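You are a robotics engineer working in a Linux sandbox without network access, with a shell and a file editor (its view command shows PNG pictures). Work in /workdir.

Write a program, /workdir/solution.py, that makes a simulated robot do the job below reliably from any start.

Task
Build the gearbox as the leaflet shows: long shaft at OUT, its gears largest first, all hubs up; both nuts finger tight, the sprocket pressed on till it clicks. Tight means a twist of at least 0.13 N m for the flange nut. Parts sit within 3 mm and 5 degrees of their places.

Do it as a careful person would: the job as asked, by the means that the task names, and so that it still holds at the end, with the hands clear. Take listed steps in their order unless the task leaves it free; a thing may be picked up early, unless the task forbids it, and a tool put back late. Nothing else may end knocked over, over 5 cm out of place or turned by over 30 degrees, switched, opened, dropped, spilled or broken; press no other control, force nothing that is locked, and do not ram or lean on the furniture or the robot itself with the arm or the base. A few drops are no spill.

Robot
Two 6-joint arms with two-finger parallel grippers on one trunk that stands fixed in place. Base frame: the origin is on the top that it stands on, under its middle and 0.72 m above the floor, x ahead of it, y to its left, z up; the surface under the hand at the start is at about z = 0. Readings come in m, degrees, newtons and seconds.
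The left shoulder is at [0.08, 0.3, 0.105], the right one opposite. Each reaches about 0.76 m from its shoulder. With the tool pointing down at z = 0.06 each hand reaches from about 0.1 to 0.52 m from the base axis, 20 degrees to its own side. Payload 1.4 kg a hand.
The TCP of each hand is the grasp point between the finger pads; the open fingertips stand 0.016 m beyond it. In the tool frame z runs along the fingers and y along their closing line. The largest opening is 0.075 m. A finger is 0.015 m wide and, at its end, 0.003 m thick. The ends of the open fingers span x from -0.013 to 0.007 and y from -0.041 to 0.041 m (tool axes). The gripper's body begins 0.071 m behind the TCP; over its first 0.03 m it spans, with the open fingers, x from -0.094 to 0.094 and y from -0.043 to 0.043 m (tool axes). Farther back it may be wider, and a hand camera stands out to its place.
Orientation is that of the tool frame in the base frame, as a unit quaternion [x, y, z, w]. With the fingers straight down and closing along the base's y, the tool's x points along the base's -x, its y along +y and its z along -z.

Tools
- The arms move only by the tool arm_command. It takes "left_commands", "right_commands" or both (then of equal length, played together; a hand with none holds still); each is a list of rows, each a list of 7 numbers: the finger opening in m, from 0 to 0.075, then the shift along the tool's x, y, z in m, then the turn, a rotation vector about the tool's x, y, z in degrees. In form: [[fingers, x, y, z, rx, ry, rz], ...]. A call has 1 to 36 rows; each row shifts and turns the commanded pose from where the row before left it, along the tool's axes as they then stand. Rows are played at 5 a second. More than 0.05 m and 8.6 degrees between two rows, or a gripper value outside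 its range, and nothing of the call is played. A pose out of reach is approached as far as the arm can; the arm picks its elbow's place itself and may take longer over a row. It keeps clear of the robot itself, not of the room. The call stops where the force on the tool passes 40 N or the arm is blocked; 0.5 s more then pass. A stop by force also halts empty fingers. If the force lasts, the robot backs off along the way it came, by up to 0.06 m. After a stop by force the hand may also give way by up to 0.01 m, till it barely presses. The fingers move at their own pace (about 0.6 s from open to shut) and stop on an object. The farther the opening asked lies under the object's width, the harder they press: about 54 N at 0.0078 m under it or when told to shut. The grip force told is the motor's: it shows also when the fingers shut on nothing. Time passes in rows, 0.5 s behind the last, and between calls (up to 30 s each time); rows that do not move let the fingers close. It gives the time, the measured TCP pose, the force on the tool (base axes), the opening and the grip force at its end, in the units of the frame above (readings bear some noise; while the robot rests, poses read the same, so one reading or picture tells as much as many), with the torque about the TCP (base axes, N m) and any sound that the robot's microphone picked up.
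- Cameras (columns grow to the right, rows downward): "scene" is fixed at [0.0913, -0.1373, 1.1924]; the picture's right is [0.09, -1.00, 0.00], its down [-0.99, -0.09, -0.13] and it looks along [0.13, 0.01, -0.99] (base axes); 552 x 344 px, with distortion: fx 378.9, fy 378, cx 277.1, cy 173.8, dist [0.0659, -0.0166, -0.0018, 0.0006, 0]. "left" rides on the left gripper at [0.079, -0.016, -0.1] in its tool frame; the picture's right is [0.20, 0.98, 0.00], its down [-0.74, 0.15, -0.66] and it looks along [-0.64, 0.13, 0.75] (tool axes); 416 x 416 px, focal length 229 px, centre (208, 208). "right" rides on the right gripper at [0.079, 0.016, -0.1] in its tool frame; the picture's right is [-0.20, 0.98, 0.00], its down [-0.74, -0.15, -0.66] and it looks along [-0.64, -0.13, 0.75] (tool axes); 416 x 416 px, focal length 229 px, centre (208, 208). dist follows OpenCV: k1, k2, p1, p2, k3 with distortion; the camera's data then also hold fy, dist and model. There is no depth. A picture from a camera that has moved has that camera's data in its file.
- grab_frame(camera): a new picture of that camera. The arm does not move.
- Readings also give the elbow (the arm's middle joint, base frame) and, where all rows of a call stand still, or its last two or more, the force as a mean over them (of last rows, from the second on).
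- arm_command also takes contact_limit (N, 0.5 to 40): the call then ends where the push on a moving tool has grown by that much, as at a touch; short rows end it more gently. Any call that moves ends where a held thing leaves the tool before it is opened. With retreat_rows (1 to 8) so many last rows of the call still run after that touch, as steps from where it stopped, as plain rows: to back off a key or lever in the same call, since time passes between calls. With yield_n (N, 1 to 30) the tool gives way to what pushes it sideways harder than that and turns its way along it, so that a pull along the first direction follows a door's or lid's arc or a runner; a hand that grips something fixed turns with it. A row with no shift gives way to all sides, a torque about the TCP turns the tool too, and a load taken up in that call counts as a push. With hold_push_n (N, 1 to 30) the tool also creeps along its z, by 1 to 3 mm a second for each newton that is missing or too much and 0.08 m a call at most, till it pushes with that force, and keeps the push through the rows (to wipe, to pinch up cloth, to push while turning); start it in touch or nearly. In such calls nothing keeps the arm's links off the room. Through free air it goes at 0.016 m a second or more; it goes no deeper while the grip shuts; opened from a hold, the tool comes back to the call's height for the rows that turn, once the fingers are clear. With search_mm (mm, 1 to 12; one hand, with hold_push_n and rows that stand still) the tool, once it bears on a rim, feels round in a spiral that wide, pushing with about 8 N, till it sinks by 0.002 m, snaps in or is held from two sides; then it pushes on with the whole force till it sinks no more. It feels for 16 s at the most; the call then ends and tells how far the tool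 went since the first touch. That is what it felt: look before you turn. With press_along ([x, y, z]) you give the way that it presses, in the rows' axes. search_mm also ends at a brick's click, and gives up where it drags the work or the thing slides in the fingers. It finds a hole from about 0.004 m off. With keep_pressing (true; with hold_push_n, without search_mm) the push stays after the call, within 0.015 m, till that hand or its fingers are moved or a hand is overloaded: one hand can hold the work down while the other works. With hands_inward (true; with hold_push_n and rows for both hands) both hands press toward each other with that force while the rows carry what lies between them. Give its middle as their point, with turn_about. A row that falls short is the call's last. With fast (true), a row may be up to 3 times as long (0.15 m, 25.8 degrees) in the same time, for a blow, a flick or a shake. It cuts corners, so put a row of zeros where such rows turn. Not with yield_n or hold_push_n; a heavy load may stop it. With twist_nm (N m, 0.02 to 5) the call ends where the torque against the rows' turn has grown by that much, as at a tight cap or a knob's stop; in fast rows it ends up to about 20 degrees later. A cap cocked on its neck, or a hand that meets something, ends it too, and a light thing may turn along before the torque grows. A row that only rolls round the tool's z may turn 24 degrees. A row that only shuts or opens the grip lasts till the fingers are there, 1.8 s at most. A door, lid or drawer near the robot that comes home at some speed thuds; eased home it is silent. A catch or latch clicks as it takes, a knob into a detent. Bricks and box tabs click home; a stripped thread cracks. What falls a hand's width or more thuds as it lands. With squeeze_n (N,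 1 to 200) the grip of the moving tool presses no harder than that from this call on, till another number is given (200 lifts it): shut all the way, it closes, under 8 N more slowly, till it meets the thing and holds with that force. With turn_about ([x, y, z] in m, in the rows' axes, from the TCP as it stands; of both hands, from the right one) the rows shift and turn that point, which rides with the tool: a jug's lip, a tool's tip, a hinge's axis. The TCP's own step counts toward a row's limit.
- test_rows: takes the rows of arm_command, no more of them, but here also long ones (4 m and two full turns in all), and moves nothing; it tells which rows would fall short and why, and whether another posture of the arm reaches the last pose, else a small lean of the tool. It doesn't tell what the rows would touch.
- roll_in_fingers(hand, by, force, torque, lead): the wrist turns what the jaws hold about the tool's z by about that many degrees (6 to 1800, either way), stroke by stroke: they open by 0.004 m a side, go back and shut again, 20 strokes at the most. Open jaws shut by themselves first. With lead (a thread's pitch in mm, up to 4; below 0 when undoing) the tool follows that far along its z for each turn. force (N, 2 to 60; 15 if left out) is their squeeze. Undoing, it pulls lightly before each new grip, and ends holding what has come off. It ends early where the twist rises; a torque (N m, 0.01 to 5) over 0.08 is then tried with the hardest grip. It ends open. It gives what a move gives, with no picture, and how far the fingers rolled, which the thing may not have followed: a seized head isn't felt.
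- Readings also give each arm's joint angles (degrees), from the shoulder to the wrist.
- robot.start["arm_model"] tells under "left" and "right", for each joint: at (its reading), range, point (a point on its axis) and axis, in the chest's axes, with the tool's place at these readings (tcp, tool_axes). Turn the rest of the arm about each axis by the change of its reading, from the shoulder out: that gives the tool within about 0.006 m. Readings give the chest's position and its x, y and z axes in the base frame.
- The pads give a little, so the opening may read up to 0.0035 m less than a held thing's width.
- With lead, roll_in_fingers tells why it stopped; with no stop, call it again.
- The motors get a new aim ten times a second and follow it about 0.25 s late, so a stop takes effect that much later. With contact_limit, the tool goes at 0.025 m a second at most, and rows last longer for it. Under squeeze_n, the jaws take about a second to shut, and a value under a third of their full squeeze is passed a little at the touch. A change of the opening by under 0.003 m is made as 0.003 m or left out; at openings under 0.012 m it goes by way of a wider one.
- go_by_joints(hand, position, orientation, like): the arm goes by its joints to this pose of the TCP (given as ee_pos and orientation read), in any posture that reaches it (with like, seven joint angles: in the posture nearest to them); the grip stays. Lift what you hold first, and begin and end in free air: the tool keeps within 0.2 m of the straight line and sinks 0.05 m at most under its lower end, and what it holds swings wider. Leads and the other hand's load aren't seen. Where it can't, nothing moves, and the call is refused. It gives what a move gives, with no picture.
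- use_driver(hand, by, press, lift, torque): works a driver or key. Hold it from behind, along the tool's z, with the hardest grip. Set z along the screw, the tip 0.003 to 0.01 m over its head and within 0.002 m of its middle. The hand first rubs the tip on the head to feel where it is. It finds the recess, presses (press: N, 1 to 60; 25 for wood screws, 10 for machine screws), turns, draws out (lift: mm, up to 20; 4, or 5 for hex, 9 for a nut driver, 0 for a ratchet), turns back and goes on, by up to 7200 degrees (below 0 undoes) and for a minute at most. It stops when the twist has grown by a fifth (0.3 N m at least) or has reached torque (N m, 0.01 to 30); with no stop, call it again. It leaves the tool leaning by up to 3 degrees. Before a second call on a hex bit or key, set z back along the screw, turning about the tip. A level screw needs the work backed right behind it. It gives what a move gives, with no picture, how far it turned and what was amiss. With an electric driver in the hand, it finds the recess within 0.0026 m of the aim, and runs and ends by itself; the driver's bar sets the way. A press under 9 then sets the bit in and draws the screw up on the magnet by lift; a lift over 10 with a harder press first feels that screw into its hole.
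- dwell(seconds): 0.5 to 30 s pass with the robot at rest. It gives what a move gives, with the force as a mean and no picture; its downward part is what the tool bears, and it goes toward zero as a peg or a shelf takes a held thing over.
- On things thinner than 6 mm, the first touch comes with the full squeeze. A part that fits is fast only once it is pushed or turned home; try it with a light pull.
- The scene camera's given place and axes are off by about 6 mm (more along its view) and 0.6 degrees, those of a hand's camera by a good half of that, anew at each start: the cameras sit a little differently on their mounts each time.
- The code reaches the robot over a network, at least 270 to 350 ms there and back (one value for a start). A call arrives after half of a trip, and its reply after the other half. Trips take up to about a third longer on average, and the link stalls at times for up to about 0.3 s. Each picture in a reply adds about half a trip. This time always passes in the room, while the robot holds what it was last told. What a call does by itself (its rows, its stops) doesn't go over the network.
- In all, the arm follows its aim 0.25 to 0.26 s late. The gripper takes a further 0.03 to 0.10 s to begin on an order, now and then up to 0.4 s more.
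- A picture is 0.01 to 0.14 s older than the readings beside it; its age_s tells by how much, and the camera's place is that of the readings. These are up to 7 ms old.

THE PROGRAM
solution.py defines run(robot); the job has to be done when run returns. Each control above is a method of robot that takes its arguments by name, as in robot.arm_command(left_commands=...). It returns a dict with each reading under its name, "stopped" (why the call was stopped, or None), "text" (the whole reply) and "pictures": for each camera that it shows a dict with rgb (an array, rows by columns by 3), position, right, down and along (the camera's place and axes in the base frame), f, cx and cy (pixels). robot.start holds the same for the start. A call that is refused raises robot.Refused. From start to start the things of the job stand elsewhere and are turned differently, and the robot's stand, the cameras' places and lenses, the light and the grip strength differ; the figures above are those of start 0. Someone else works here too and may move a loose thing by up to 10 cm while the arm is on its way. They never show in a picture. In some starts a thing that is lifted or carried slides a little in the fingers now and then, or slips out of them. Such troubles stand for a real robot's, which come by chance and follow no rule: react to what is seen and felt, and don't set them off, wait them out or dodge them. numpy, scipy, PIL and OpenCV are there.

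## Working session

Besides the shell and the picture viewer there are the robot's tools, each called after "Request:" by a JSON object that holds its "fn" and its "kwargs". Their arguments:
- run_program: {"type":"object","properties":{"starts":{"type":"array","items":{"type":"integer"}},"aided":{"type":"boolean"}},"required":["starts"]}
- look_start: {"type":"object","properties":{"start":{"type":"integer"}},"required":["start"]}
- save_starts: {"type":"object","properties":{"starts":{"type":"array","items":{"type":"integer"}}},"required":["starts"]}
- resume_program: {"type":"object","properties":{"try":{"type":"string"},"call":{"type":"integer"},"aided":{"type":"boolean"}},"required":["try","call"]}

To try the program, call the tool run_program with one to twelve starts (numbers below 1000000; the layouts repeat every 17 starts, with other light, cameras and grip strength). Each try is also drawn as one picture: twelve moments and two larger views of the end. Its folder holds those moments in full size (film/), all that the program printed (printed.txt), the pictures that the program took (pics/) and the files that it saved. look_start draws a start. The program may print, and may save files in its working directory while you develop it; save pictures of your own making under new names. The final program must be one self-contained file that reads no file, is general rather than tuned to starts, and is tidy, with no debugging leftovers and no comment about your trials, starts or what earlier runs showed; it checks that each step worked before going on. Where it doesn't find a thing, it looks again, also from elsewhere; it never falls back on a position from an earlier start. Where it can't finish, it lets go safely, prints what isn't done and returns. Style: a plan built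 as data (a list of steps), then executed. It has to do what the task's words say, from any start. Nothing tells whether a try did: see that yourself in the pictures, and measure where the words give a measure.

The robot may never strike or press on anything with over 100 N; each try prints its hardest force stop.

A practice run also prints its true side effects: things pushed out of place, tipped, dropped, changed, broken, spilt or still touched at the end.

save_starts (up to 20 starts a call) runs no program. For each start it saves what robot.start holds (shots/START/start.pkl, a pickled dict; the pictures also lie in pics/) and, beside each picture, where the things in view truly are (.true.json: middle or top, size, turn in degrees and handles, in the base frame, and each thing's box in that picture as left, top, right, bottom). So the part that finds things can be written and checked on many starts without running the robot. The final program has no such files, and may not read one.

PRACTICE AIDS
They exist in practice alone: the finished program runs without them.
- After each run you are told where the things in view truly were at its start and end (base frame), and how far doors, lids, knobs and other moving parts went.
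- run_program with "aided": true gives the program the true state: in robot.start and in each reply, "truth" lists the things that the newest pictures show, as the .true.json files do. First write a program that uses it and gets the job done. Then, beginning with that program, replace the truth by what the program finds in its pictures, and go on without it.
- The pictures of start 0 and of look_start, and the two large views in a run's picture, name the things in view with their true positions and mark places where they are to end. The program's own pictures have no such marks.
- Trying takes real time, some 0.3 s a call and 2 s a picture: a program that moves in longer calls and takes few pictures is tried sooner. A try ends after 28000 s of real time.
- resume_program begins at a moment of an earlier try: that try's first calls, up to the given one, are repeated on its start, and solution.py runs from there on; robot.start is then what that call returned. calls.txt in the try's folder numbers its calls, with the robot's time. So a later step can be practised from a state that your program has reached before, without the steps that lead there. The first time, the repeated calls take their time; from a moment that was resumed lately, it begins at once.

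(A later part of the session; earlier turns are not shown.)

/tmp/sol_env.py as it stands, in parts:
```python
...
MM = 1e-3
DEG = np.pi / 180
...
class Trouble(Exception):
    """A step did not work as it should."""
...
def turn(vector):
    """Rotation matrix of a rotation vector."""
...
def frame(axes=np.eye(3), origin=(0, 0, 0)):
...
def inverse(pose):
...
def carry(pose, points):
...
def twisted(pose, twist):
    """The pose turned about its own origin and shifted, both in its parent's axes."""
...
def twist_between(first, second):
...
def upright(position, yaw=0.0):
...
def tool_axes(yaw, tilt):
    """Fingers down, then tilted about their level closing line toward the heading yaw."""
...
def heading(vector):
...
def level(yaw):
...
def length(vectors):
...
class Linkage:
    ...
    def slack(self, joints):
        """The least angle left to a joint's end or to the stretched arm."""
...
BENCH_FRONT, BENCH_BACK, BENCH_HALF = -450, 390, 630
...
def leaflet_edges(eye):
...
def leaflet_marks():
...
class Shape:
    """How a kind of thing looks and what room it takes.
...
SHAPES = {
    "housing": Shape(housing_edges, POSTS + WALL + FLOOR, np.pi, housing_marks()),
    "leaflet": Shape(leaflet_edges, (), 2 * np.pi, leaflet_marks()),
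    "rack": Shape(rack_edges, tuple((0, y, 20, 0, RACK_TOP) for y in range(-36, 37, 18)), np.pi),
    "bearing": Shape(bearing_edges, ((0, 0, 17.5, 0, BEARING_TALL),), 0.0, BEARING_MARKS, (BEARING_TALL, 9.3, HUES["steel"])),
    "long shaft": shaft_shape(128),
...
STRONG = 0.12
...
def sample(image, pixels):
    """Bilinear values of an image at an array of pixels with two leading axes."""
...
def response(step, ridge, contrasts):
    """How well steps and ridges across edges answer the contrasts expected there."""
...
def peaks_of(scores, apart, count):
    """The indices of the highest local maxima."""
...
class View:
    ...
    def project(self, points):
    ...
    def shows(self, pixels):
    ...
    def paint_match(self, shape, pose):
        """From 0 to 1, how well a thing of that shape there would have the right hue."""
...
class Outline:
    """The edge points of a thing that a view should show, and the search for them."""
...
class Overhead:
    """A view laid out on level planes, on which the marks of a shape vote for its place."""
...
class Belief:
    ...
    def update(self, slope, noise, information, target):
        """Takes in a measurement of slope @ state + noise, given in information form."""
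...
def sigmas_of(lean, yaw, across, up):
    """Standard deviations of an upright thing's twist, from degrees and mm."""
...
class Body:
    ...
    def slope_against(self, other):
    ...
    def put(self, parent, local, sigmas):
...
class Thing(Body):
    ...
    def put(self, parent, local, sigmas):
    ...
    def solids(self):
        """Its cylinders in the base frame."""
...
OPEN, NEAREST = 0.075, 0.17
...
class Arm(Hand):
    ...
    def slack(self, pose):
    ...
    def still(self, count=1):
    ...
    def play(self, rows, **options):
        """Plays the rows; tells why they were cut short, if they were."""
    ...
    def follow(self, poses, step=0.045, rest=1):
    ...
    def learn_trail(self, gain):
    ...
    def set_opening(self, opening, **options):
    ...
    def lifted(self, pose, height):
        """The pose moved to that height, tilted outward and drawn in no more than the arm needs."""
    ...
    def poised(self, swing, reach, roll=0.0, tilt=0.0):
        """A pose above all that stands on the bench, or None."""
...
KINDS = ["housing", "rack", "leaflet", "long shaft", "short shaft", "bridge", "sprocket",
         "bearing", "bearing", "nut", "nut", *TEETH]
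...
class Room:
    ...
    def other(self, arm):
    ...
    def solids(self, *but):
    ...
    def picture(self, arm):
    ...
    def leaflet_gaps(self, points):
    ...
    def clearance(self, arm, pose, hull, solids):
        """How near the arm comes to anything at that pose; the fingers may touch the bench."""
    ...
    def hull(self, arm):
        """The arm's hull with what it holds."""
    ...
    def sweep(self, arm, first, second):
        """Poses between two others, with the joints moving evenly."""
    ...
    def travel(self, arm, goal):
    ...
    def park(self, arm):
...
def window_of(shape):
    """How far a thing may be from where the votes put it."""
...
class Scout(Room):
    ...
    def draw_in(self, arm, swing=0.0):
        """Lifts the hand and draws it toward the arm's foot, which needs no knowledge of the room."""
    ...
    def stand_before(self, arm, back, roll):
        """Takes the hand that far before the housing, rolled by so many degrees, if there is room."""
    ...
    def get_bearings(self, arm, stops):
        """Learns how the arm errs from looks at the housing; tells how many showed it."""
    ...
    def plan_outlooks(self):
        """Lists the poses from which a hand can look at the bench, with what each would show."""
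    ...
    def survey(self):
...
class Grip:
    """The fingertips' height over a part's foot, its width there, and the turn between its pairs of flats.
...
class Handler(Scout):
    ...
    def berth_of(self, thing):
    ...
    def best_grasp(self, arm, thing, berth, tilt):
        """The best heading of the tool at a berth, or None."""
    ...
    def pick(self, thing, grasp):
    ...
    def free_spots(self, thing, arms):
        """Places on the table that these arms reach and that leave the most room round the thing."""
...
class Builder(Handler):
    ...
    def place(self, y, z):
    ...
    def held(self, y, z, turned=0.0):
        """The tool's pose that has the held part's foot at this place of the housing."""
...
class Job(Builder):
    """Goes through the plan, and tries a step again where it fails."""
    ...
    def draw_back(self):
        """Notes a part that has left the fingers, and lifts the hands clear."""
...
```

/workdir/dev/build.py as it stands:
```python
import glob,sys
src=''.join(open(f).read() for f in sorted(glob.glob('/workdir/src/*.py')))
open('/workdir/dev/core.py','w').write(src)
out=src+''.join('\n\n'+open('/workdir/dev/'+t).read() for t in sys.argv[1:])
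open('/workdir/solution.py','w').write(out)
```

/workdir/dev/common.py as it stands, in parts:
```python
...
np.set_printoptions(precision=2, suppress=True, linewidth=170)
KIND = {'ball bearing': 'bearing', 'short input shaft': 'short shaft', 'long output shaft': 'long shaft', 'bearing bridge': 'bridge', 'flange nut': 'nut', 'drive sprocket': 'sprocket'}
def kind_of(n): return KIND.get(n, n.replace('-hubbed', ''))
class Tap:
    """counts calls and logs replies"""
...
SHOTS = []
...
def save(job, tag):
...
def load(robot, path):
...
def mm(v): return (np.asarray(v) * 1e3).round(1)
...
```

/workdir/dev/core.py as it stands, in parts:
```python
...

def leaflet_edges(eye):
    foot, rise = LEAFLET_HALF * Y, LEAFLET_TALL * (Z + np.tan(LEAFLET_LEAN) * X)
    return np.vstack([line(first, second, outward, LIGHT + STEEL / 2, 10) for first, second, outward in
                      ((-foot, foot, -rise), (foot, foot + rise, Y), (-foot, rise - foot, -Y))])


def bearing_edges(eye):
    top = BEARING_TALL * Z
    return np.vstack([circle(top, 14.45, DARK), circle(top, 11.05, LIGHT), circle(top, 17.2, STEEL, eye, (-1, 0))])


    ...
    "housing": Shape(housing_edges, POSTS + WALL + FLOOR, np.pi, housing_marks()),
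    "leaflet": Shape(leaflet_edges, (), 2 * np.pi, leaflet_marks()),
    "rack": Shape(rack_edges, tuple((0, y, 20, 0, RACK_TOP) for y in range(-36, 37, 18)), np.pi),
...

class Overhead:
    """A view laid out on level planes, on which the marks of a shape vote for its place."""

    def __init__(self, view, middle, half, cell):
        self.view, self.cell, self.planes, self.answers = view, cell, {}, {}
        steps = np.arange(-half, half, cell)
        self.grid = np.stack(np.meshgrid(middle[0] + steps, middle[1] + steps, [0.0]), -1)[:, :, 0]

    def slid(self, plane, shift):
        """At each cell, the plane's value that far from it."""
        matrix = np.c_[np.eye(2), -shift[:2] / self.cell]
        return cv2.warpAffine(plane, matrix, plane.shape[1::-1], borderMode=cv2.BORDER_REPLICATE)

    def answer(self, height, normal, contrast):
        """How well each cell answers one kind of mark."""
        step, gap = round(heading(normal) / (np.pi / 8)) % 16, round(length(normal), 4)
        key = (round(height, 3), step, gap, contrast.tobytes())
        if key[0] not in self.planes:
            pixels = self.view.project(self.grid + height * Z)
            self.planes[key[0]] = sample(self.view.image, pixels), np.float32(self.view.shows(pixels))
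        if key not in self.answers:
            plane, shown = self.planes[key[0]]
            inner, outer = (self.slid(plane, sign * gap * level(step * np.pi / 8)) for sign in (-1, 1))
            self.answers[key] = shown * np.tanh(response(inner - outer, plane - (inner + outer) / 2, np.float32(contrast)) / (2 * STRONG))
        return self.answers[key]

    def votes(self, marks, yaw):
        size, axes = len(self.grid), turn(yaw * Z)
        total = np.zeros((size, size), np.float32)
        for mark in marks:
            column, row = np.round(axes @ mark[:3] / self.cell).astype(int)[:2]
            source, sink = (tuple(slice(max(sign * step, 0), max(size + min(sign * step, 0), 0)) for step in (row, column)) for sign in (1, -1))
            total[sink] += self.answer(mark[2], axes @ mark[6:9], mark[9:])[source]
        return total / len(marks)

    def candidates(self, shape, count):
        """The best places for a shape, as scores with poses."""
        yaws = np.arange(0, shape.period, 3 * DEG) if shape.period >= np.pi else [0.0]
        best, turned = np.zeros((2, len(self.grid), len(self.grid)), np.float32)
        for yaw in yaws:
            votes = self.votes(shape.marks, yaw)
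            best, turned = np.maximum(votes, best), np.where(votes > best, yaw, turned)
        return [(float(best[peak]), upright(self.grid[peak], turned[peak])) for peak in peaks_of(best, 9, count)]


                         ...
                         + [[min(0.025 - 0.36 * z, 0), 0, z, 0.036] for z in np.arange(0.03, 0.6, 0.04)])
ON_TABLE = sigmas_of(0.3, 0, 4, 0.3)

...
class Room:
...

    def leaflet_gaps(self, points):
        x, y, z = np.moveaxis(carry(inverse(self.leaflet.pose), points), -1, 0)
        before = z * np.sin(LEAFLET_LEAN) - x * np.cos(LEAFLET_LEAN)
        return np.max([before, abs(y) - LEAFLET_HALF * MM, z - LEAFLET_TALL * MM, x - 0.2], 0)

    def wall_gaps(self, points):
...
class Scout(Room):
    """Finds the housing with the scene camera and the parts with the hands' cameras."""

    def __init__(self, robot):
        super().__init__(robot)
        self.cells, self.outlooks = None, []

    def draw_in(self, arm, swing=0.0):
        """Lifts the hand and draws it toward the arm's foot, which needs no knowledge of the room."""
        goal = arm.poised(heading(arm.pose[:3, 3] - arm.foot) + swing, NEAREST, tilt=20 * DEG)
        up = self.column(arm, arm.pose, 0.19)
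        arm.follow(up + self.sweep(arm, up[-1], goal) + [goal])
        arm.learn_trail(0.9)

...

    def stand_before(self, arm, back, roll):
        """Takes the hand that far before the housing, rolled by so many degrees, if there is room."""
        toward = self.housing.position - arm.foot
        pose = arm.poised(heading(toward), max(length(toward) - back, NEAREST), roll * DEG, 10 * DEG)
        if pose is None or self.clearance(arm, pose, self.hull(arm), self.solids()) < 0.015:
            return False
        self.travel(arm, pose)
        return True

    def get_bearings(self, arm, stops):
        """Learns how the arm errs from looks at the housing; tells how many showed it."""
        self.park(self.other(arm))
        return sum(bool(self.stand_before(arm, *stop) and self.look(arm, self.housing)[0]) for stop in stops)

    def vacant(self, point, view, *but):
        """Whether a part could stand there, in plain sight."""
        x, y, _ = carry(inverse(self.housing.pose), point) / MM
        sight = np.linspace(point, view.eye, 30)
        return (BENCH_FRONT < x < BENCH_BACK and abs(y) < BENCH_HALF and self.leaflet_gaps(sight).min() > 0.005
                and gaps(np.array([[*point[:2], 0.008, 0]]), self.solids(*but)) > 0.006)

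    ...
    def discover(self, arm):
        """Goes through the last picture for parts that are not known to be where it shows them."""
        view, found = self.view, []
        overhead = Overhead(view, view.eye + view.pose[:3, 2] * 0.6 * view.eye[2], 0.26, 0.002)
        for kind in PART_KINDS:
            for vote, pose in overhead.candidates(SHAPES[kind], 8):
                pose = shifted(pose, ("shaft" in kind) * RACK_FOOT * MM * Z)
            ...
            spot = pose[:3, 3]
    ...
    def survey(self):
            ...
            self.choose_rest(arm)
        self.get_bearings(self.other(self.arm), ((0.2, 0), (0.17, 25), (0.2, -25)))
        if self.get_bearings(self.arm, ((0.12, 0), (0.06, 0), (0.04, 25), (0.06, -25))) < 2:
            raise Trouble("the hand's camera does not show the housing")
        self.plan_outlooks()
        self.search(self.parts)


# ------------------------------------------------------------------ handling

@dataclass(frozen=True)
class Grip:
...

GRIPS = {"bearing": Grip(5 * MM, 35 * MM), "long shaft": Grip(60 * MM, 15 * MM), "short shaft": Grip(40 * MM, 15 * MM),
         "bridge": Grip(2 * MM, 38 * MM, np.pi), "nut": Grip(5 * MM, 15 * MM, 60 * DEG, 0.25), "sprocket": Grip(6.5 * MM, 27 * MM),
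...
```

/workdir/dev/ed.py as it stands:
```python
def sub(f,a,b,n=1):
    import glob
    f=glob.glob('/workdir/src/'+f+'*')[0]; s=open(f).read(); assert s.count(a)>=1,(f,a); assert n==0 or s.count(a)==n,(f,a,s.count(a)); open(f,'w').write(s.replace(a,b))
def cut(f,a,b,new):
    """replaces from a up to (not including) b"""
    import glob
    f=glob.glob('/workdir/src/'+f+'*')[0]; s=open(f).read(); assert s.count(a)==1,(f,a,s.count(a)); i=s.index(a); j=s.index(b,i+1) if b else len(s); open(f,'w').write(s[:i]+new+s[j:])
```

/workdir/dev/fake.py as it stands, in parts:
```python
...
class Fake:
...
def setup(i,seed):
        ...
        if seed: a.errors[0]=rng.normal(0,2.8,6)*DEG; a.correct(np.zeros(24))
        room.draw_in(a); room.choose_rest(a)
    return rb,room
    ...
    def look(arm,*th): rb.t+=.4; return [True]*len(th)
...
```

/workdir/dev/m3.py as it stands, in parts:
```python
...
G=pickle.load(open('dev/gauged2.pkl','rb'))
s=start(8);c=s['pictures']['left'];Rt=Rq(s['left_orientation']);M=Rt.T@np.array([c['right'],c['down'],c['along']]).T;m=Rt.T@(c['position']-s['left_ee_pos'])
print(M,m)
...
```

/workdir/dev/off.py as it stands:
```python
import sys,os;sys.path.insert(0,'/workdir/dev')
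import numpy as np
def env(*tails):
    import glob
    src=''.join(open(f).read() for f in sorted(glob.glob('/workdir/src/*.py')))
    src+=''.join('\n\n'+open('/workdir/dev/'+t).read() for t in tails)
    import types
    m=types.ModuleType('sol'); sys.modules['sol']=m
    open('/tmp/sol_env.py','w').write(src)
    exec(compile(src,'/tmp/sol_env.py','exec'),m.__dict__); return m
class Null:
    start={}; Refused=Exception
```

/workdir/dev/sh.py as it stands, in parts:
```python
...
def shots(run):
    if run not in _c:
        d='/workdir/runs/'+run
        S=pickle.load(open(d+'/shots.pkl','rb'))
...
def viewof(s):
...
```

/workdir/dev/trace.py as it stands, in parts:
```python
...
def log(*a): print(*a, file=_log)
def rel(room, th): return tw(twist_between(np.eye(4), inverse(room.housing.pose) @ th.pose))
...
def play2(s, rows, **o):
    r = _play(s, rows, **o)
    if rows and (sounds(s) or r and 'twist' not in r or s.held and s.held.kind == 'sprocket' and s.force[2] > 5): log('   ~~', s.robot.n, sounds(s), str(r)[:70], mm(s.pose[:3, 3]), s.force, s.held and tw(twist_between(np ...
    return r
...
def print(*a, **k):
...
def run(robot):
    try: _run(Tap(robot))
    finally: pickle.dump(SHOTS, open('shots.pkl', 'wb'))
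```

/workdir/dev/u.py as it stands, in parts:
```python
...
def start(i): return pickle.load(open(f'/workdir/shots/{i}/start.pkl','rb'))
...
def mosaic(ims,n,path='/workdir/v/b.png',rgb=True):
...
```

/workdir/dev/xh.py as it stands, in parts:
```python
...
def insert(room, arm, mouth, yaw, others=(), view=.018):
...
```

```bash
cd /workdir; cat > /tmp/e.py <<'E'
import sys; sys.path.insert(0,'/workdir/dev')
from ed import *
sub('h','Grip(5 * MM, 35 * MM)','Grip(7 * MM, 35 * MM)')
cut('b','def leaflet_edges(eye):','def bearing_edges','')
sub('b','Shape(leaflet_edges, (), 2 * np.pi, leaflet_marks())','Shape(None, (), 2 * np.pi, leaflet_marks())')
cut('c','class Overhead:',None,'''class Overhead:
    """A view laid out on level planes, on which the marks of a shape vote for its place."""

    def __init__(self, view, middle, half, cell):
        self.view, self.cell, self.planes, self.answers = view, cell, {}, {}
        steps = np.arange(-half, half, cell)
        self.grid = np.stack(np.meshgrid(middle[0] + steps, middle[1] + steps, [0.0]), -1)[:, :, 0]

    def slid(self, plane, shift):
        """At each cell, the plane's value that far from it."""
        matrix = np.c_[np.eye(2), -shift[:2] / self.cell]
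        return cv2.warpAffine(plane, matrix, plane.shape[1::-1], borderMode=cv2.BORDER_REPLICATE)

    def answer(self, height, normal, contrast):
        """How well each cell answers one kind of mark."""
        step, gap = round(heading(normal) / (np.pi / 8)) % 16, round(length(normal), 4)
        key = (round(height, 3), step, gap, contrast.tobytes())
        if key[0] not in self.planes:
            pixels = self.view.project(self.grid + height * Z)
            self.planes[key[0]] = sample(self.view.image, pixels), np.float32(self.view.shows(pixels))
        if key not in self.answers:
            plane, shown = self.planes[key[0]]
            inner, outer = (self.slid(plane, sign * gap * level(step * np.pi / 8)) for sign in (-1, 1))
            self.answers[key] = shown * np.tanh(response(inner - outer, plane - (inner + outer) / 2, np.float32(contrast)) / (2 * STRONG))
        return self.answers[key]

    def votes(self, marks, yaw):
        size, axes = len(self.grid), turn(yaw * Z)
        total = np.zeros((size, size), np.float32)
        for mark in marks:
            column, row = np.round(axes @ mark[:3] / self.cell).astype(int)[:2]
            source, sink = (tuple(slice(max(sign * step, 0), max(size + min(sign * step, 0), 0)) for step in (row, column)) for sign in (1, -1))
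            total[sink] += self.answer(mark[2], axes @ mark[6:9], mark[9:])[source]
        return total / len(marks)


def candidates(overheads, shape, count, yaws=None):
    """The best places for an upright shape on overheads that share a grid, as scores with poses."""
    grid = overheads[0].grid
    if yaws is None:
        yaws = np.arange(0, shape.period, 3 * DEG) if shape.period >= np.pi else [0.0]
    best, turned = np.zeros((2, len(grid), len(grid)), np.float32)
    for yaw in yaws:
        votes = np.mean([overhead.votes(shape.marks, yaw) for overhead in overheads], 0)
        best, turned = np.maximum(votes, best), np.where(votes > best, yaw, turned)
    return [(float(best[peak]), upright(grid[peak], turned[peak])) for peak in peaks_of(best, 9, count)]
''')
sub('g','overhead.candidates(SHAPES[kind], 8)','candidates([overhead], SHAPES[kind], 8)')
sub('g','Finds the housing with the scene camera and the parts with the hands\' cameras.','Finds the housing, the leaflet and the parts with the hands\' cameras.')
cut('g','    def draw_in(','    def stand_before','''    def draw_in(self, arm, inward=0.0, tilt=10 * DEG):
        """Lifts the hand and draws it toward the arm's foot, which needs no knowledge of the room."""
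        goal = arm.poised(-np.sign(arm.foot[1]) * inward, NEAREST, tilt=tilt)
        up = self.column(arm, arm.pose, 0.19)
        arm.follow(up + self.sweep(arm, up[-1], goal) + [goal])
        arm.learn_trail(0.9)

    def spot_housing(self, arm):
        """Goes through a new picture for the housing, allowing that the camera looks higher or lower than told."""
        view, shape = self.picture(arm), self.housing.shape
        believed, outward = view.pose, level(heading(arm.pose[:3, 3] - arm.foot))
        for pitch in np.array([0, 4, -4]) * DEG:
            view.pose = twisted(believed, np.r_[np.cross(Z, outward) * pitch, 0, 0, 0])
            for _, pose in candidates([Overhead(view, arm.foot + 0.36 * outward, 0.3, 0.004)], shape, 5):
                match = Outline(view, shape, pose, []).match(np.diag(sigmas_of(4, 4, 8, 15) ** 2))
                if match and match.share > 0.65 and match.count > 300:
                    seen = believed @ inverse(view.pose) @ twisted(pose, match.twist)
                    guess = upright(seen[:3, 3] * [1, 1, 0], heading(seen[:3, 0]))
                    half_turn = upright([0, 0, 0], np.pi * (guess[0, 0] < 0))
                    self.housing.put(None, guess @ half_turn, sigmas_of(0.02, 10, 100, 0.1))
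                    information = np.diag(sigmas_of(1, 1, 6, 6) ** -2)
                    self.belief.update(self.housing.slope_against(arm.camera), self.MATCH_NOISE, information,
                                       information @ twist_between(guess, seen))
                    return True
        return False

    def find_housing(self):
        for arm in self.arms:
            self.draw_in(arm, 10 * DEG)
        for tilt, inward, arm in itertools.product((10, 22), (10, 40, -20, 65), self.arms):
            self.draw_in(arm, inward * DEG, tilt * DEG)
            if self.spot_housing(arm):
                return
        raise Trouble("found no housing")

    def find_leaflet(self, views):
        """Goes through views of the housing, with their poses in its frame, for the leaflet behind it."""
        overheads = [Overhead(view, [0.22, 0], 0.45, 0.004) for view in views]
        for score, pose in candidates(overheads, self.leaflet.shape, 20, np.arange(-21, 22, 1.5) * DEG):
            if score > 0.3 and LEAFLET_ZONE < pose[0, 3] < BENCH_BACK * MM:
                return self.leaflet.put(self.housing, pose, np.zeros(6))

''')
cut('g','    def get_bearings','    def vacant','''    def get_bearings(self, arm, stops):
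        """Learns how the arm errs from looks at the housing; gives the views that showed it, in its frame."""
        self.park(self.other(arm))
        views = []
        for stop in stops:
            if self.stand_before(arm, *stop) and self.look(arm, self.housing)[0]:
                self.view.pose = inverse(self.housing.pose) @ self.view.pose
                views.append(self.view)
        return views

''')
cut('g','        self.get_bearings(self.other(self.arm)','        self.plan_outlooks()','''        self.get_bearings(self.other(self.arm), ((0.2, 0), (0.17, 25), (0.2, -25)))
        for stops in (((0.12, 0), (0.06, 0), (0.04, 25), (0.06, -25)), ((0.15, 15), (0.15, -15), (0.02, 40), (0.02, -40))):
            views = self.get_bearings(self.arm, stops)
            if len(views) > 1:
                self.find_leaflet(views)
            if self.leaflet.known:
                break
        else:
            raise Trouble("the hand's camera does not show the housing with a leaflet behind it")
''')
sub('f','''    def leaflet_gaps(self, points):
''','''    def leaflet_gaps(self, points):
        """Until the leaflet is found, all behind the housing counts as taken."""
        if not self.leaflet.known:
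            return LEAFLET_ZONE - carry(inverse(self.housing.pose), points)[..., 0]
''')
sub('f','ON_TABLE = ','LEAFLET_ZONE = 0.13\nON_TABLE = ')
E
python /tmp/e.py; cat > dev/x13.py <<'E'
def run(robot):
    robot = Tap(robot); job = Job(robot); rng = np.random.default_rng(int(robot.start['left_ee_pos'][0] * 1e4)); D = []
    try:
        job.survey(); log('leaflet', rel(job, job.leaflet), 'housing', mm(job.housing.position), 'missing', [p.kind for p in job.parts if not p.known], job.arm.reply['t'])
        save(job, 's')
        gears = [p for p in job.parts if p.shape.teeth]
        todo = [p for p in job.parts if p.kind in ('short shaft', 'long shaft', 'bearing', 'nut', 'sprocket')] + list(rng.choice(gears, 5, replace=False))
        inside = set(rng.choice(len(todo), 3, replace=False))
        for k, part in enumerate(todo):
            if not part.known: continue
            try:
                mode = 'in' if k in inside else 'plain' if 'shaft' in part.kind else rng.choice(['edge', 'flip'])
                tilts = [40, 30, 20] if mode in ('flip', 'edge') else [10, 20, 30]
                grasp = next((g for t in tilts for arm in ([job.arm] if mode == 'in' else job.arms) for g in [job.best_grasp(arm, part, job.berth_of(part), t * DEG)] if g), None)
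                if not grasp: continue
                arm = grasp.arm; job.pick(part, grasp); spot = part.position * [1, 1, 0]
                goal = None
                if mode == 'plain': goal = arm.lifted(arm.pose, arm.pose[2, 3] + .07); goal = twisted(goal, np.r_[rng.normal(0, 4, 2) * DEG, 0, rng.normal(0, .006, 2), 0])
                elif mode == 'in':
                    spot = job.place(rng.uniform(-40, 40), 0) + rng.uniform(-.03, .03) * level(job.ahead); goal = arm.lifted(frame(tool_axes(job.ahead, .2), spot), .17 + .04 * ('shaft' in part.kind))
                else:
                    want = grasp.tilt - (rng.uniform(85, 95) if mode == 'edge' else rng.uniform(115, 130)) * DEG
                    for s, h, dy in itertools.product([spot] + job.free_spots(part, [arm]), (.035, .05, .07, .09, .11), (90, -90, 70, -70)):
                        p = frame(tool_axes(heading(s - arm.foot) + dy * DEG, want), s + h * Z)
                        if arm.slack(p) > 3 * DEG and job.clearance(arm, p, job.hull(arm), job.solids(part)) > .006 and job.column(arm, p, .19): goal, spot = p, s; break
                if goal is None: goal = arm.lifted(arm.pose, .1)
                if mode == 'plain': arm.follow(job.column(arm, arm.pose, goal[2, 3])[1:] + [goal])
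                else: job.travel(arm, goal)
                arm.held = None; part.known = False; arm.set_opening(OPEN); arm.play(arm.still(6)); job.draw_back()
                first = len(SHOTS); chances = np.exp(-length(job.cells - spot) / .06); used = []
                for n in range(3):
                    def worth(o):
                        eye = (o[1] @ o[0].camera.local)[:3, 3]
                        return chances @ o[2] * min([1] + [length(eye - e) / .15 for e in used]) * (1 if o[0] is arm else .3)
                    a, pose, _ = max(job.outlooks, key=worth); used.append((pose @ a.camera.local)[:3, 3])
                    job.park(job.other(a)); a.opening = OPEN; job.travel(a, pose); job.look(a)
                c = [t for t in robot.truth if kind_of(t['name']) == part.kind]
                t = min(c, key=lambda t: length(np.array(t['centre']) - spot), default=None)
                log('DROP', part.kind, mode, mm(spot), t and (mm(t['centre']), t['tilt']))
                if t:
                    at = np.array(t['centre'])
                    for dy in (40, -40):
                        p = arm.lifted(frame(tool_axes(heading(at - arm.foot) + dy * DEG, .1), at), at[2] + .08)
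                        if p is not None and job.clearance(arm, p, job.hull(arm), job.solids()) > .01: job.park(job.other(arm)); job.travel(arm, p); job.look(arm)
                D.append(dict(k=job.things.index(part), mode=mode, spot=spot, shots=list(range(first, len(SHOTS))), true=t))
            except Trouble as e:
                log('trouble', e); job.draw_back()
                for arm in job.arms:
                    if arm.held: arm.held.known = False; arm.held = None; arm.set_opening(OPEN)
    finally:
        pickle.dump(SHOTS, open('shots.pkl', 'wb')); pickle.dump(D, open('drops.pkl', 'wb'))
E
python dev/build.py common.py trace.py x13.py; cd dev; python -c "from off import *; env('common.py','trace.py','x13.py')"; sed -i 's/room.draw_in(a); room.choose_rest/room.draw_in(a,.2); room.choose_rest/' fake.py
```

```text
(no output)
```

Request:
{"fn": "run_program", "kwargs": {"starts": [20,26,28], "aided": true}}

```text
start 20: the program ran to its end; ended at 827 s after 338 calls; force stops 0; side effects: none; picture: runs/023_start20/film.png
truly, at the start (base frame, m): ball bearing middle [0.193, 0.467, 0.006], turned -170.0 degrees; short input shaft middle [0.46, 0.338, 0.059], turned -90.0 degrees; ball bearing middle [0.466, 0.414, 0.006], turned 169.0 degrees; long output shaft middle [0.46, 0.282, 0.07], turned -90.0 degrees; small red-hubbed gear middle [0.203, 0.158, 0.01], turned -15.0 degrees; large red-hubbed gear middle [0.025, -0.108, 0.01], turned -39.0 degrees; small yellow-hubbed gear middle [0.357, 0.436, 0.01], turned -135.0 degrees; large yellow-hubbed gear middle [0.203, -0.054, 0.01], turned 179.0 degrees; large blue-hubbed gear middle [0.241, 0.377, 0.01], turned -30.0 degrees; small blue-hubbed gear middle [0.323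, -0.161, 0.01], turned 129.0 degrees; large green-hubbed gear middle [0.371, 0.28, 0.01], turned -44.0 degrees; bearing bridge middle [0.128, 0.102, 0.006], turned 95.0 degrees; flange nut middle [0.246, 0.106, 0.006], turned -172.0 degrees; drive sprocket middle [0.58, -0.16, 0.008], turned -99.0 degrees; leaflet middle [0.624, 0.159, 0.133], turned -87.0 degrees
truly, at the end (base frame, m):

start 26: the program ran to its end; ended at 705 s after 271 calls; force stops 0; side effects: none; picture: runs/023_start26/film.png
truly, at the start (base frame, m): ball bearing middle [0.823, 0.235, 0.006], turned -177.0 degrees; short input shaft middle [0.635, 0.197, 0.059], turned -135.0 degrees; ball bearing middle [0.69, 0.345, 0.006], turned -44.0 degrees; long output shaft middle [0.595, 0.157, 0.07], turned -135.0 degrees; small red-hubbed gear middle [0.375, 0.416, 0.01], turned 178.0 degrees; large red-hubbed gear middle [0.105, 0.148, 0.01], turned 61.0 degrees; small yellow-hubbed gear middle [0.464, 0.335, 0.01], turned -87.0 degrees; large yellow-hubbed gear middle [0.211, 0.175, 0.01], turned -48.0 degrees; large blue-hubbed gear middle [0.467, 0.485, 0.01], turned 86.0 degrees; small blue-hubbed gear middle [0.265, -0.14, 0.01], turned 86.0 degrees; large green-hubbed gear middle [0.517, 0.248, 0.01], turned 164.0 degrees; small green-hubbed gear middle [0.317, -0.049, 0.01], turned 35.0 degrees; bearing bridge middle [0.278, 0.296, 0.006], turned -82.0 degrees; flange nut middle [0.16, -0.018, 0.006], turned -134.0 degrees; flange nut middle [0.237, -0.071, 0.006], turned -26.0 degrees; drive sprocket middle [0.194, -0.229, 0.008], turned 167.0 degrees
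truly, at the end (base frame, m):

start 28: the program ran to its end; ended at 743 s after 269 calls; force stops 2, the hardest at 50 N; side effects: none; picture: runs/023_start28/film.png
truly, at the start (base frame, m): ball bearing middle [0.231, 0.408, 0.006], turned 125.0 degrees; short input shaft middle [0.46, 0.338, 0.059], turned -90.0 degrees; ball bearing middle [0.463, 0.205, 0.006], turned 80.0 degrees; long output shaft middle [0.46, 0.282, 0.07], turned -90.0 degrees; small red-hubbed gear middle [0.153, 0.162, 0.01], turned -125.0 degrees; small yellow-hubbed gear middle [0.338, 0.422, 0.01], turned -88.0 degrees; large yellow-hubbed gear middle [0.129, -0.024, 0.01], turned -29.0 degrees; large blue-hubbed gear middle [0.183, 0.327, 0.01], turned 94.0 degrees; small blue-hubbed gear middle [0.399, -0.247, 0.01], turned 23.0 degrees; large green-hubbed gear middle [0.378, 0.289, 0.01], turned -161.0 degrees; small green-hubbed gear middle [0.258, -0.077, 0.01], turned 180.0 degrees; bearing bridge middle [0.407, -0.084, 0.006], turned -90.0 degrees; flange nut middle [0.459, 0.114, 0.006], turned -135.0 degrees; flange nut middle [0.403, -0.312, 0.006], turned -16.0 degrees; drive sprocket middle [0.588, -0.154, 0.008], turned 101.0 degrees; leaflet middle [0.609, 0.104, 0.133], turned -89.0 degrees
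truly, at the end (base frame, m):
```

```bash
cd /workdir; for r in 20 26 28; do grep -E "^(DROP|trouble|leaflet)|~~.*force" runs/023_start$r/log.txt | sed 's/array//g; s/  */ /g' | cut -c1-150; done
```

```text
leaflet [ -0. -0. 3. 190. 42. 0.] housing [338. 105.5 -0.2] missing [] 226.9
DROP long shaft plain [456.1 276.9 0. ] (([510., 349., 10.]), 92)
DROP short shaft plain [457.3 330.8 0. ] (([400., 307., 27.]), 90)
DROP sprocket flip [ 563.8 -172.1 -0. ] (([ 575., -158., 8.]), 0)
trouble the left arm was stopped: left hand out of reach, approached as far as the arm can
DROP bearing edge [300. 500. 0.] (([324., 474., 6.]), 0)
DROP nut flip [240.1 102.2 -0. ] (([244., 108., 6.]), 0)
DROP nut in [354. 139.5 -0.4] (([343., 133., 20.]), 101)
DROP small green gear edge [200. 60. 0.] (([219., 35., 16.]), 128)
DROP large yellow gear edge [190.7 -56.5 0. ] None
DROP small yellow gear in [311. 134.9 -0.6] None
trouble the large green gear is not where it was
DROP large red gear edge [ 9.8 -106.7 0. ] None
leaflet [ 0. 0. 3. 174. -114. -0.] housing [386. 125.8 -0.2] missing [] 168.3
trouble the long shaft is not where it was
DROP short shaft plain [626.5 206.8 0. ] (([538., 210., 10.]), 93)
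trouble the sprocket is not where it was
DROP bearing edge [380. 300. 0.] None
trouble the left arm was stopped: left hand out of reach, approached as far as the arm can
trouble the fingers did not close on the nut as they should
DROP small red gear in [386.2 111.3 -0.4] None
DROP small yellow gear flip [452.9 346.2 0. ] None
DROP large blue gear edge [453.1 498.8 0. ] None
DROP small blue gear flip [ 262.5 -133. 0. ] None
DROP large green gear edge [400. 400. 0.] None
leaflet [ -0. -0. 1.5 170. -10. 0. ] housing [346.1 113.6 -0.2] missing ['bridge'] 351.2
DROP long shaft plain [461.5 286.1 0. ] (([460., 282., 70.]), 0)
DROP short shaft plain [461.7 341.2 0. ] (([315., 711., 8.]), 90)
DROP sprocket flip [ 589.2 -154.9 -0. ] (([ 579., -155., 8.]), 0)
DROP bearing edge [234.8 410. 0. ] None
 ~~ 187 {'stopped in row 4 (left hand)': 'the force on the tool passed its limit at 50 N (the readings are from after the stop); the'} stopped in row 
trouble the left arm was stopped: stopped in row 4 (left hand): the force on the tool passed its limit at 50 N (the readings are from after the stop);
trouble the left arm was stopped: left hand out of reach, approached as far as the arm can
 ~~ 198 {'stopped in row 23 (left hand)': 'the force on the tool passed its limit at 40 N (the readings are from after the stop); the'} stopped in row
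trouble the left arm was stopped: stopped in row 23 (left hand): the force on the tool passed its limit at 40 N (the readings are from after the stop)
trouble the left arm was stopped: left hand out of reach, approached as far as the arm can
trouble the large green gear is not where it was
trouble the left arm was stopped: left hand out of reach, approached as far as the arm can
DROP large yellow gear in [326. 134.2 -0.3] None
```

```bash
cd /workdir/dev; cat > t30.py <<'E'
from sh import *
ims=[]
for run in sys.argv[2:]:
    S=shots(run)
    for d in pickle.load(open('/workdir/runs/'+run+'/drops.pkl','rb')):
        if (d['true'] is None)!=(sys.argv[1]=='none'): continue
        s=S[d['shots'][0]]; v=viewof(s); im=v.rgb.copy(); c=np.int32(v.project(d['spot']))
        cv2.drawMarker(im,tuple(c),(255,0,0),cv2.MARKER_CROSS,8); cv2.putText(im,run[-2:]+' '+KINDS[d['k']]+' '+d['mode'],(5,280),0,.55,(255,255,0),2); ims.append(im[:290])
        print(run,KINDS[d['k']],d['shots'],[[ (t['centre'],t['tilt']) for t in S[i]['truth'] if KINDS[d['k']].split()[-1] in t['name'] and t['tilt']>5] for i in d['shots']])
u.mosaic(ims,4)
E
python t30.py none 023_start20 023_start26 023_start28 | cut -c1-250
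```

```text
023_start20 large yellow gear [73, 74, 75] [[], [], []]
023_start20 small yellow gear [78, 79, 80] [[], [], []]
023_start20 large red gear [85, 86, 87] [[], [], []]
023_start26 bearing [32, 33, 34] [[], [], []]
023_start26 small red gear [41, 42, 43] [[], [], []]
023_start26 small yellow gear [46, 47, 48] [[], [], []]
023_start26 large blue gear [51, 52, 53] [[], [], []]
023_start26 small blue gear [56, 57, 58] [[], [], []]
023_start26 large green gear [61, 62, 63] [[], [], []]
023_start28 bearing [53, 54, 55] [[], [], []]
023_start28 large yellow gear [62, 63, 64] [[], [], []]
```

View /workdir/v/b.png

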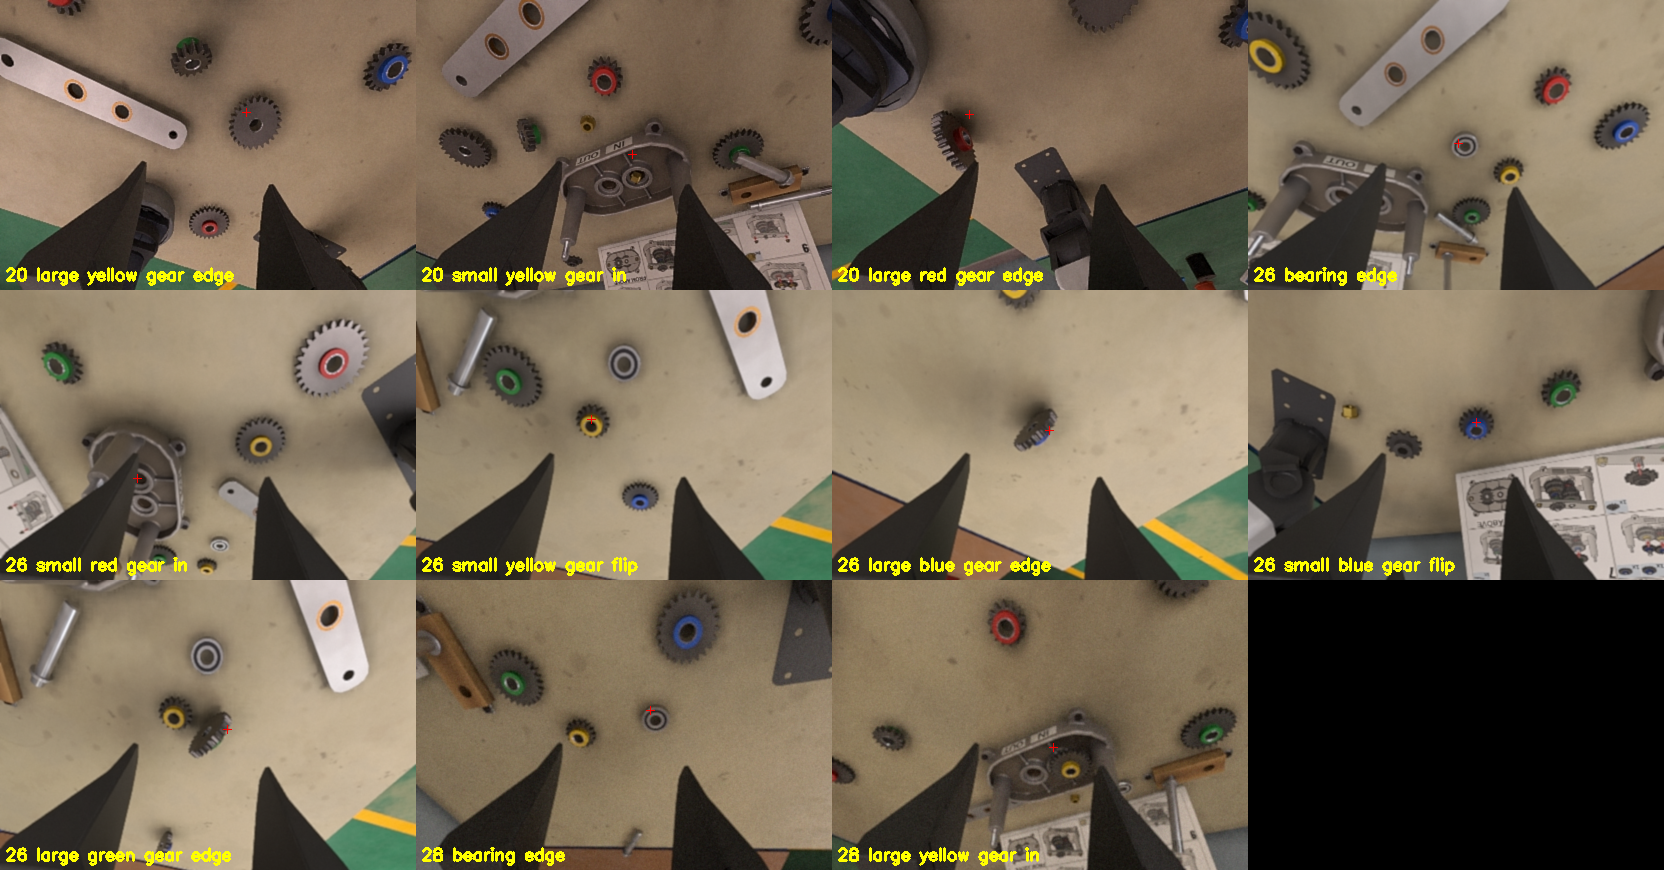

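```bash
cd /workdir; grep -n -E "adopt|trouble" runs/023_start28/log.txt | head -24 | cut -c1-100; grep -B7 -m1 "long shaft is not" runs/023_start26/log.txt | cut -c1-170;  grep -B3 -m1 "sprocket is not" runs/023_start26/log.txt | cut -c1-170; grep -B3 -A1 -m1 "out of reach" runs/023_start20/log.txt | cut -c1-220; cd dev; python - <<'E'
from sh import *
S=shots('023_start28'); B=upright([.407,-.084,0],0)
ims=[]
for i,s in enumerate(S[:32]):
    if 'cam' not in s: continue
    v=viewof(s); px=v.project(np.array([[.407,-.084,.01]]))
    if v.shows(px)[0] and length(v.eye-B[:3,3])<.42:
        o=Overhead(v,v.eye+v.pose[:3,2]*.6*v.eye[2],.26,.002); c=candidates([o],SHAPES['bridge'],3)
        r=[]
        for sc,q in c[:2]:
            m=Outline(v,SHAPES['bridge'],q,[]).match(np.diag(window_of(SHAPES['bridge'])**2)); r.append((round(sc,2),(q[:2,3]*1e3).round(),round(v.paint_match(SHAPES['bridge'],q),2),m and round(m.share,2)))
        print(i+1,r); ims.append(v.rgb[:300])
u.mosaic(ims[:4],4)
E
```

```text
9:  22 adopt large blue gear True [186.4 336.8]
10:  22 adopt bearing True [232.4 416.8]
11:  22 adopt short shaft True [460.4 354.8]
12:  22 adopt small yellow gear True [336.4 434.8]
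14:  24 adopt small red gear True [155.6 163.4]
15:  24 adopt large yellow gear True [133.6 -22.6]
16:  24 adopt large green gear True [375.6 291.4]
18:  26 adopt small green gear True [261.  -73.6]
19:  26 adopt large red gear True [ 191.  -235.6]
21:  29 adopt nut True [ 406.8 -311.3]
22:  29 adopt sprocket True [ 586.8 -153.3]
23:  29 adopt small blue gear True [ 402.8 -247.3]
27:  36 adopt bearing True [231.2 415.7]
28:  36 adopt long shaft True [461.2 287.7]
33:  45 adopt long shaft True [459.8 292.6]
34:  45 adopt bearing True [467.8 214.6]
35:  45 adopt nut True [463.8 122.6]
40:  55 adopt short shaft True [462.  344.9]
43:  61 adopt nut True [460.5 118. ]
48:  74 adopt short shaft True [459.  341.1]
49:  74 adopt bearing True [465.  209.1]
50:  74 adopt long shaft True [459.  285.1]
53:  78 adopt bearing True [233.6 412.3]
58:  84 adopt nut True [460.9 118.8]
  48 adopt small yellow gear True [452.3 343.8]
  48 adopt bridge True [268.3 301.8]
leaflet [   0.    0.    3.  174. -114.   -0.] housing [386.  125.8  -0.2] missing [] 168.3
  51 look l20 [True] long shaft [  0.1   0.1  44.1 116.2 185.    6.1] at [598.2 177.9   5.9] true [595. 157.] z[  6. 134.] tilt 0 yaw -135.0
  51 adopt short shaft True [615.3 205.4]
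  51 adopt bearing True [665.3 347.4]
  54 look l21 [False] long shaft [  0.1   0.1  44.  120.3 192.3   6.2] at [606.3 180.3   6.1] true [595. 157.] z[  6. 134.] tilt 0 yaw -135.0
trouble the long shaft is not where it was
  92 look r29 [True] sprocket [  -0.     0.1   45.2  106.5 -383.6    0.1] at [ 194.8 -223.4   -0.1] true [ 194. -229.] z[ 0. 15.] tilt 0 yaw 167.0
  94 look r30 [False] sprocket [  -0.     0.1   45.2  106.5 -383.5    0.2] at [ 194.7 -223.4   -0. ] true [ 194. -229.] z[ 0. 15.] tilt 0 yaw 167.0
  94 adopt sprocket True [ 194.  -223.5]
trouble the sprocket is not where it was
  139 look r42 [] 
  142 look r43 [] 
  146 look l44 [True] bearing [   0.2    0.1    1.2 -151.4  357.3    0.5] at [193.6 465.4   0.2] true [193. 467.] z[ 0. 11.] tilt 0 yaw -170.0
   ~~ 147 {'left hand out of reach, approached as fa': "row 4 (row 4: the arm would meet the robot's body; short by 0.004 m and 0.0 degrees)"} left hand out of reach, approached as far as the arm can [189.1 463.1  42.3] 
trouble the left arm was stopped: left hand out of reach, approached as far as the arm can
2 [(0.46, array([412., -81.]), np.float64(1.0), np.float64(0.88)), (0.34, array([ 412., -133.]), np.float64(1.0), np.float64(0.54))]
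3 [(0.48, array([412., -77.]), np.float64(1.0), np.float64(0.93)), (0.36, array([410., -27.]), np.float64(1.0), np.float64(0.54))]
4 [(0.4, array([411., -75.]), np.float64(1.0), np.float64(0.85)), (0.28, array([ 413., -129.]), np.float64(1.0), np.float64(0.44))]
7 [(0.31, array([411., -82.]), np.float64(1.0), np.float64(0.54)), (0.24, array([349., 114.]), np.float64(0.98), np.float64(0.34))]
11 [(0.29, array([410., -77.]), np.float64(1.0), np.float64(0.61)), (0.25, array([408., -29.]), np.float64(1.0), np.float64(0.43))]
18 [(0.52, array([412., -76.]), np.float64(1.0), np.float64(0.59)), (0.38, array([410., -26.]), np.float64(1.0), np.float64(0.43))]
```

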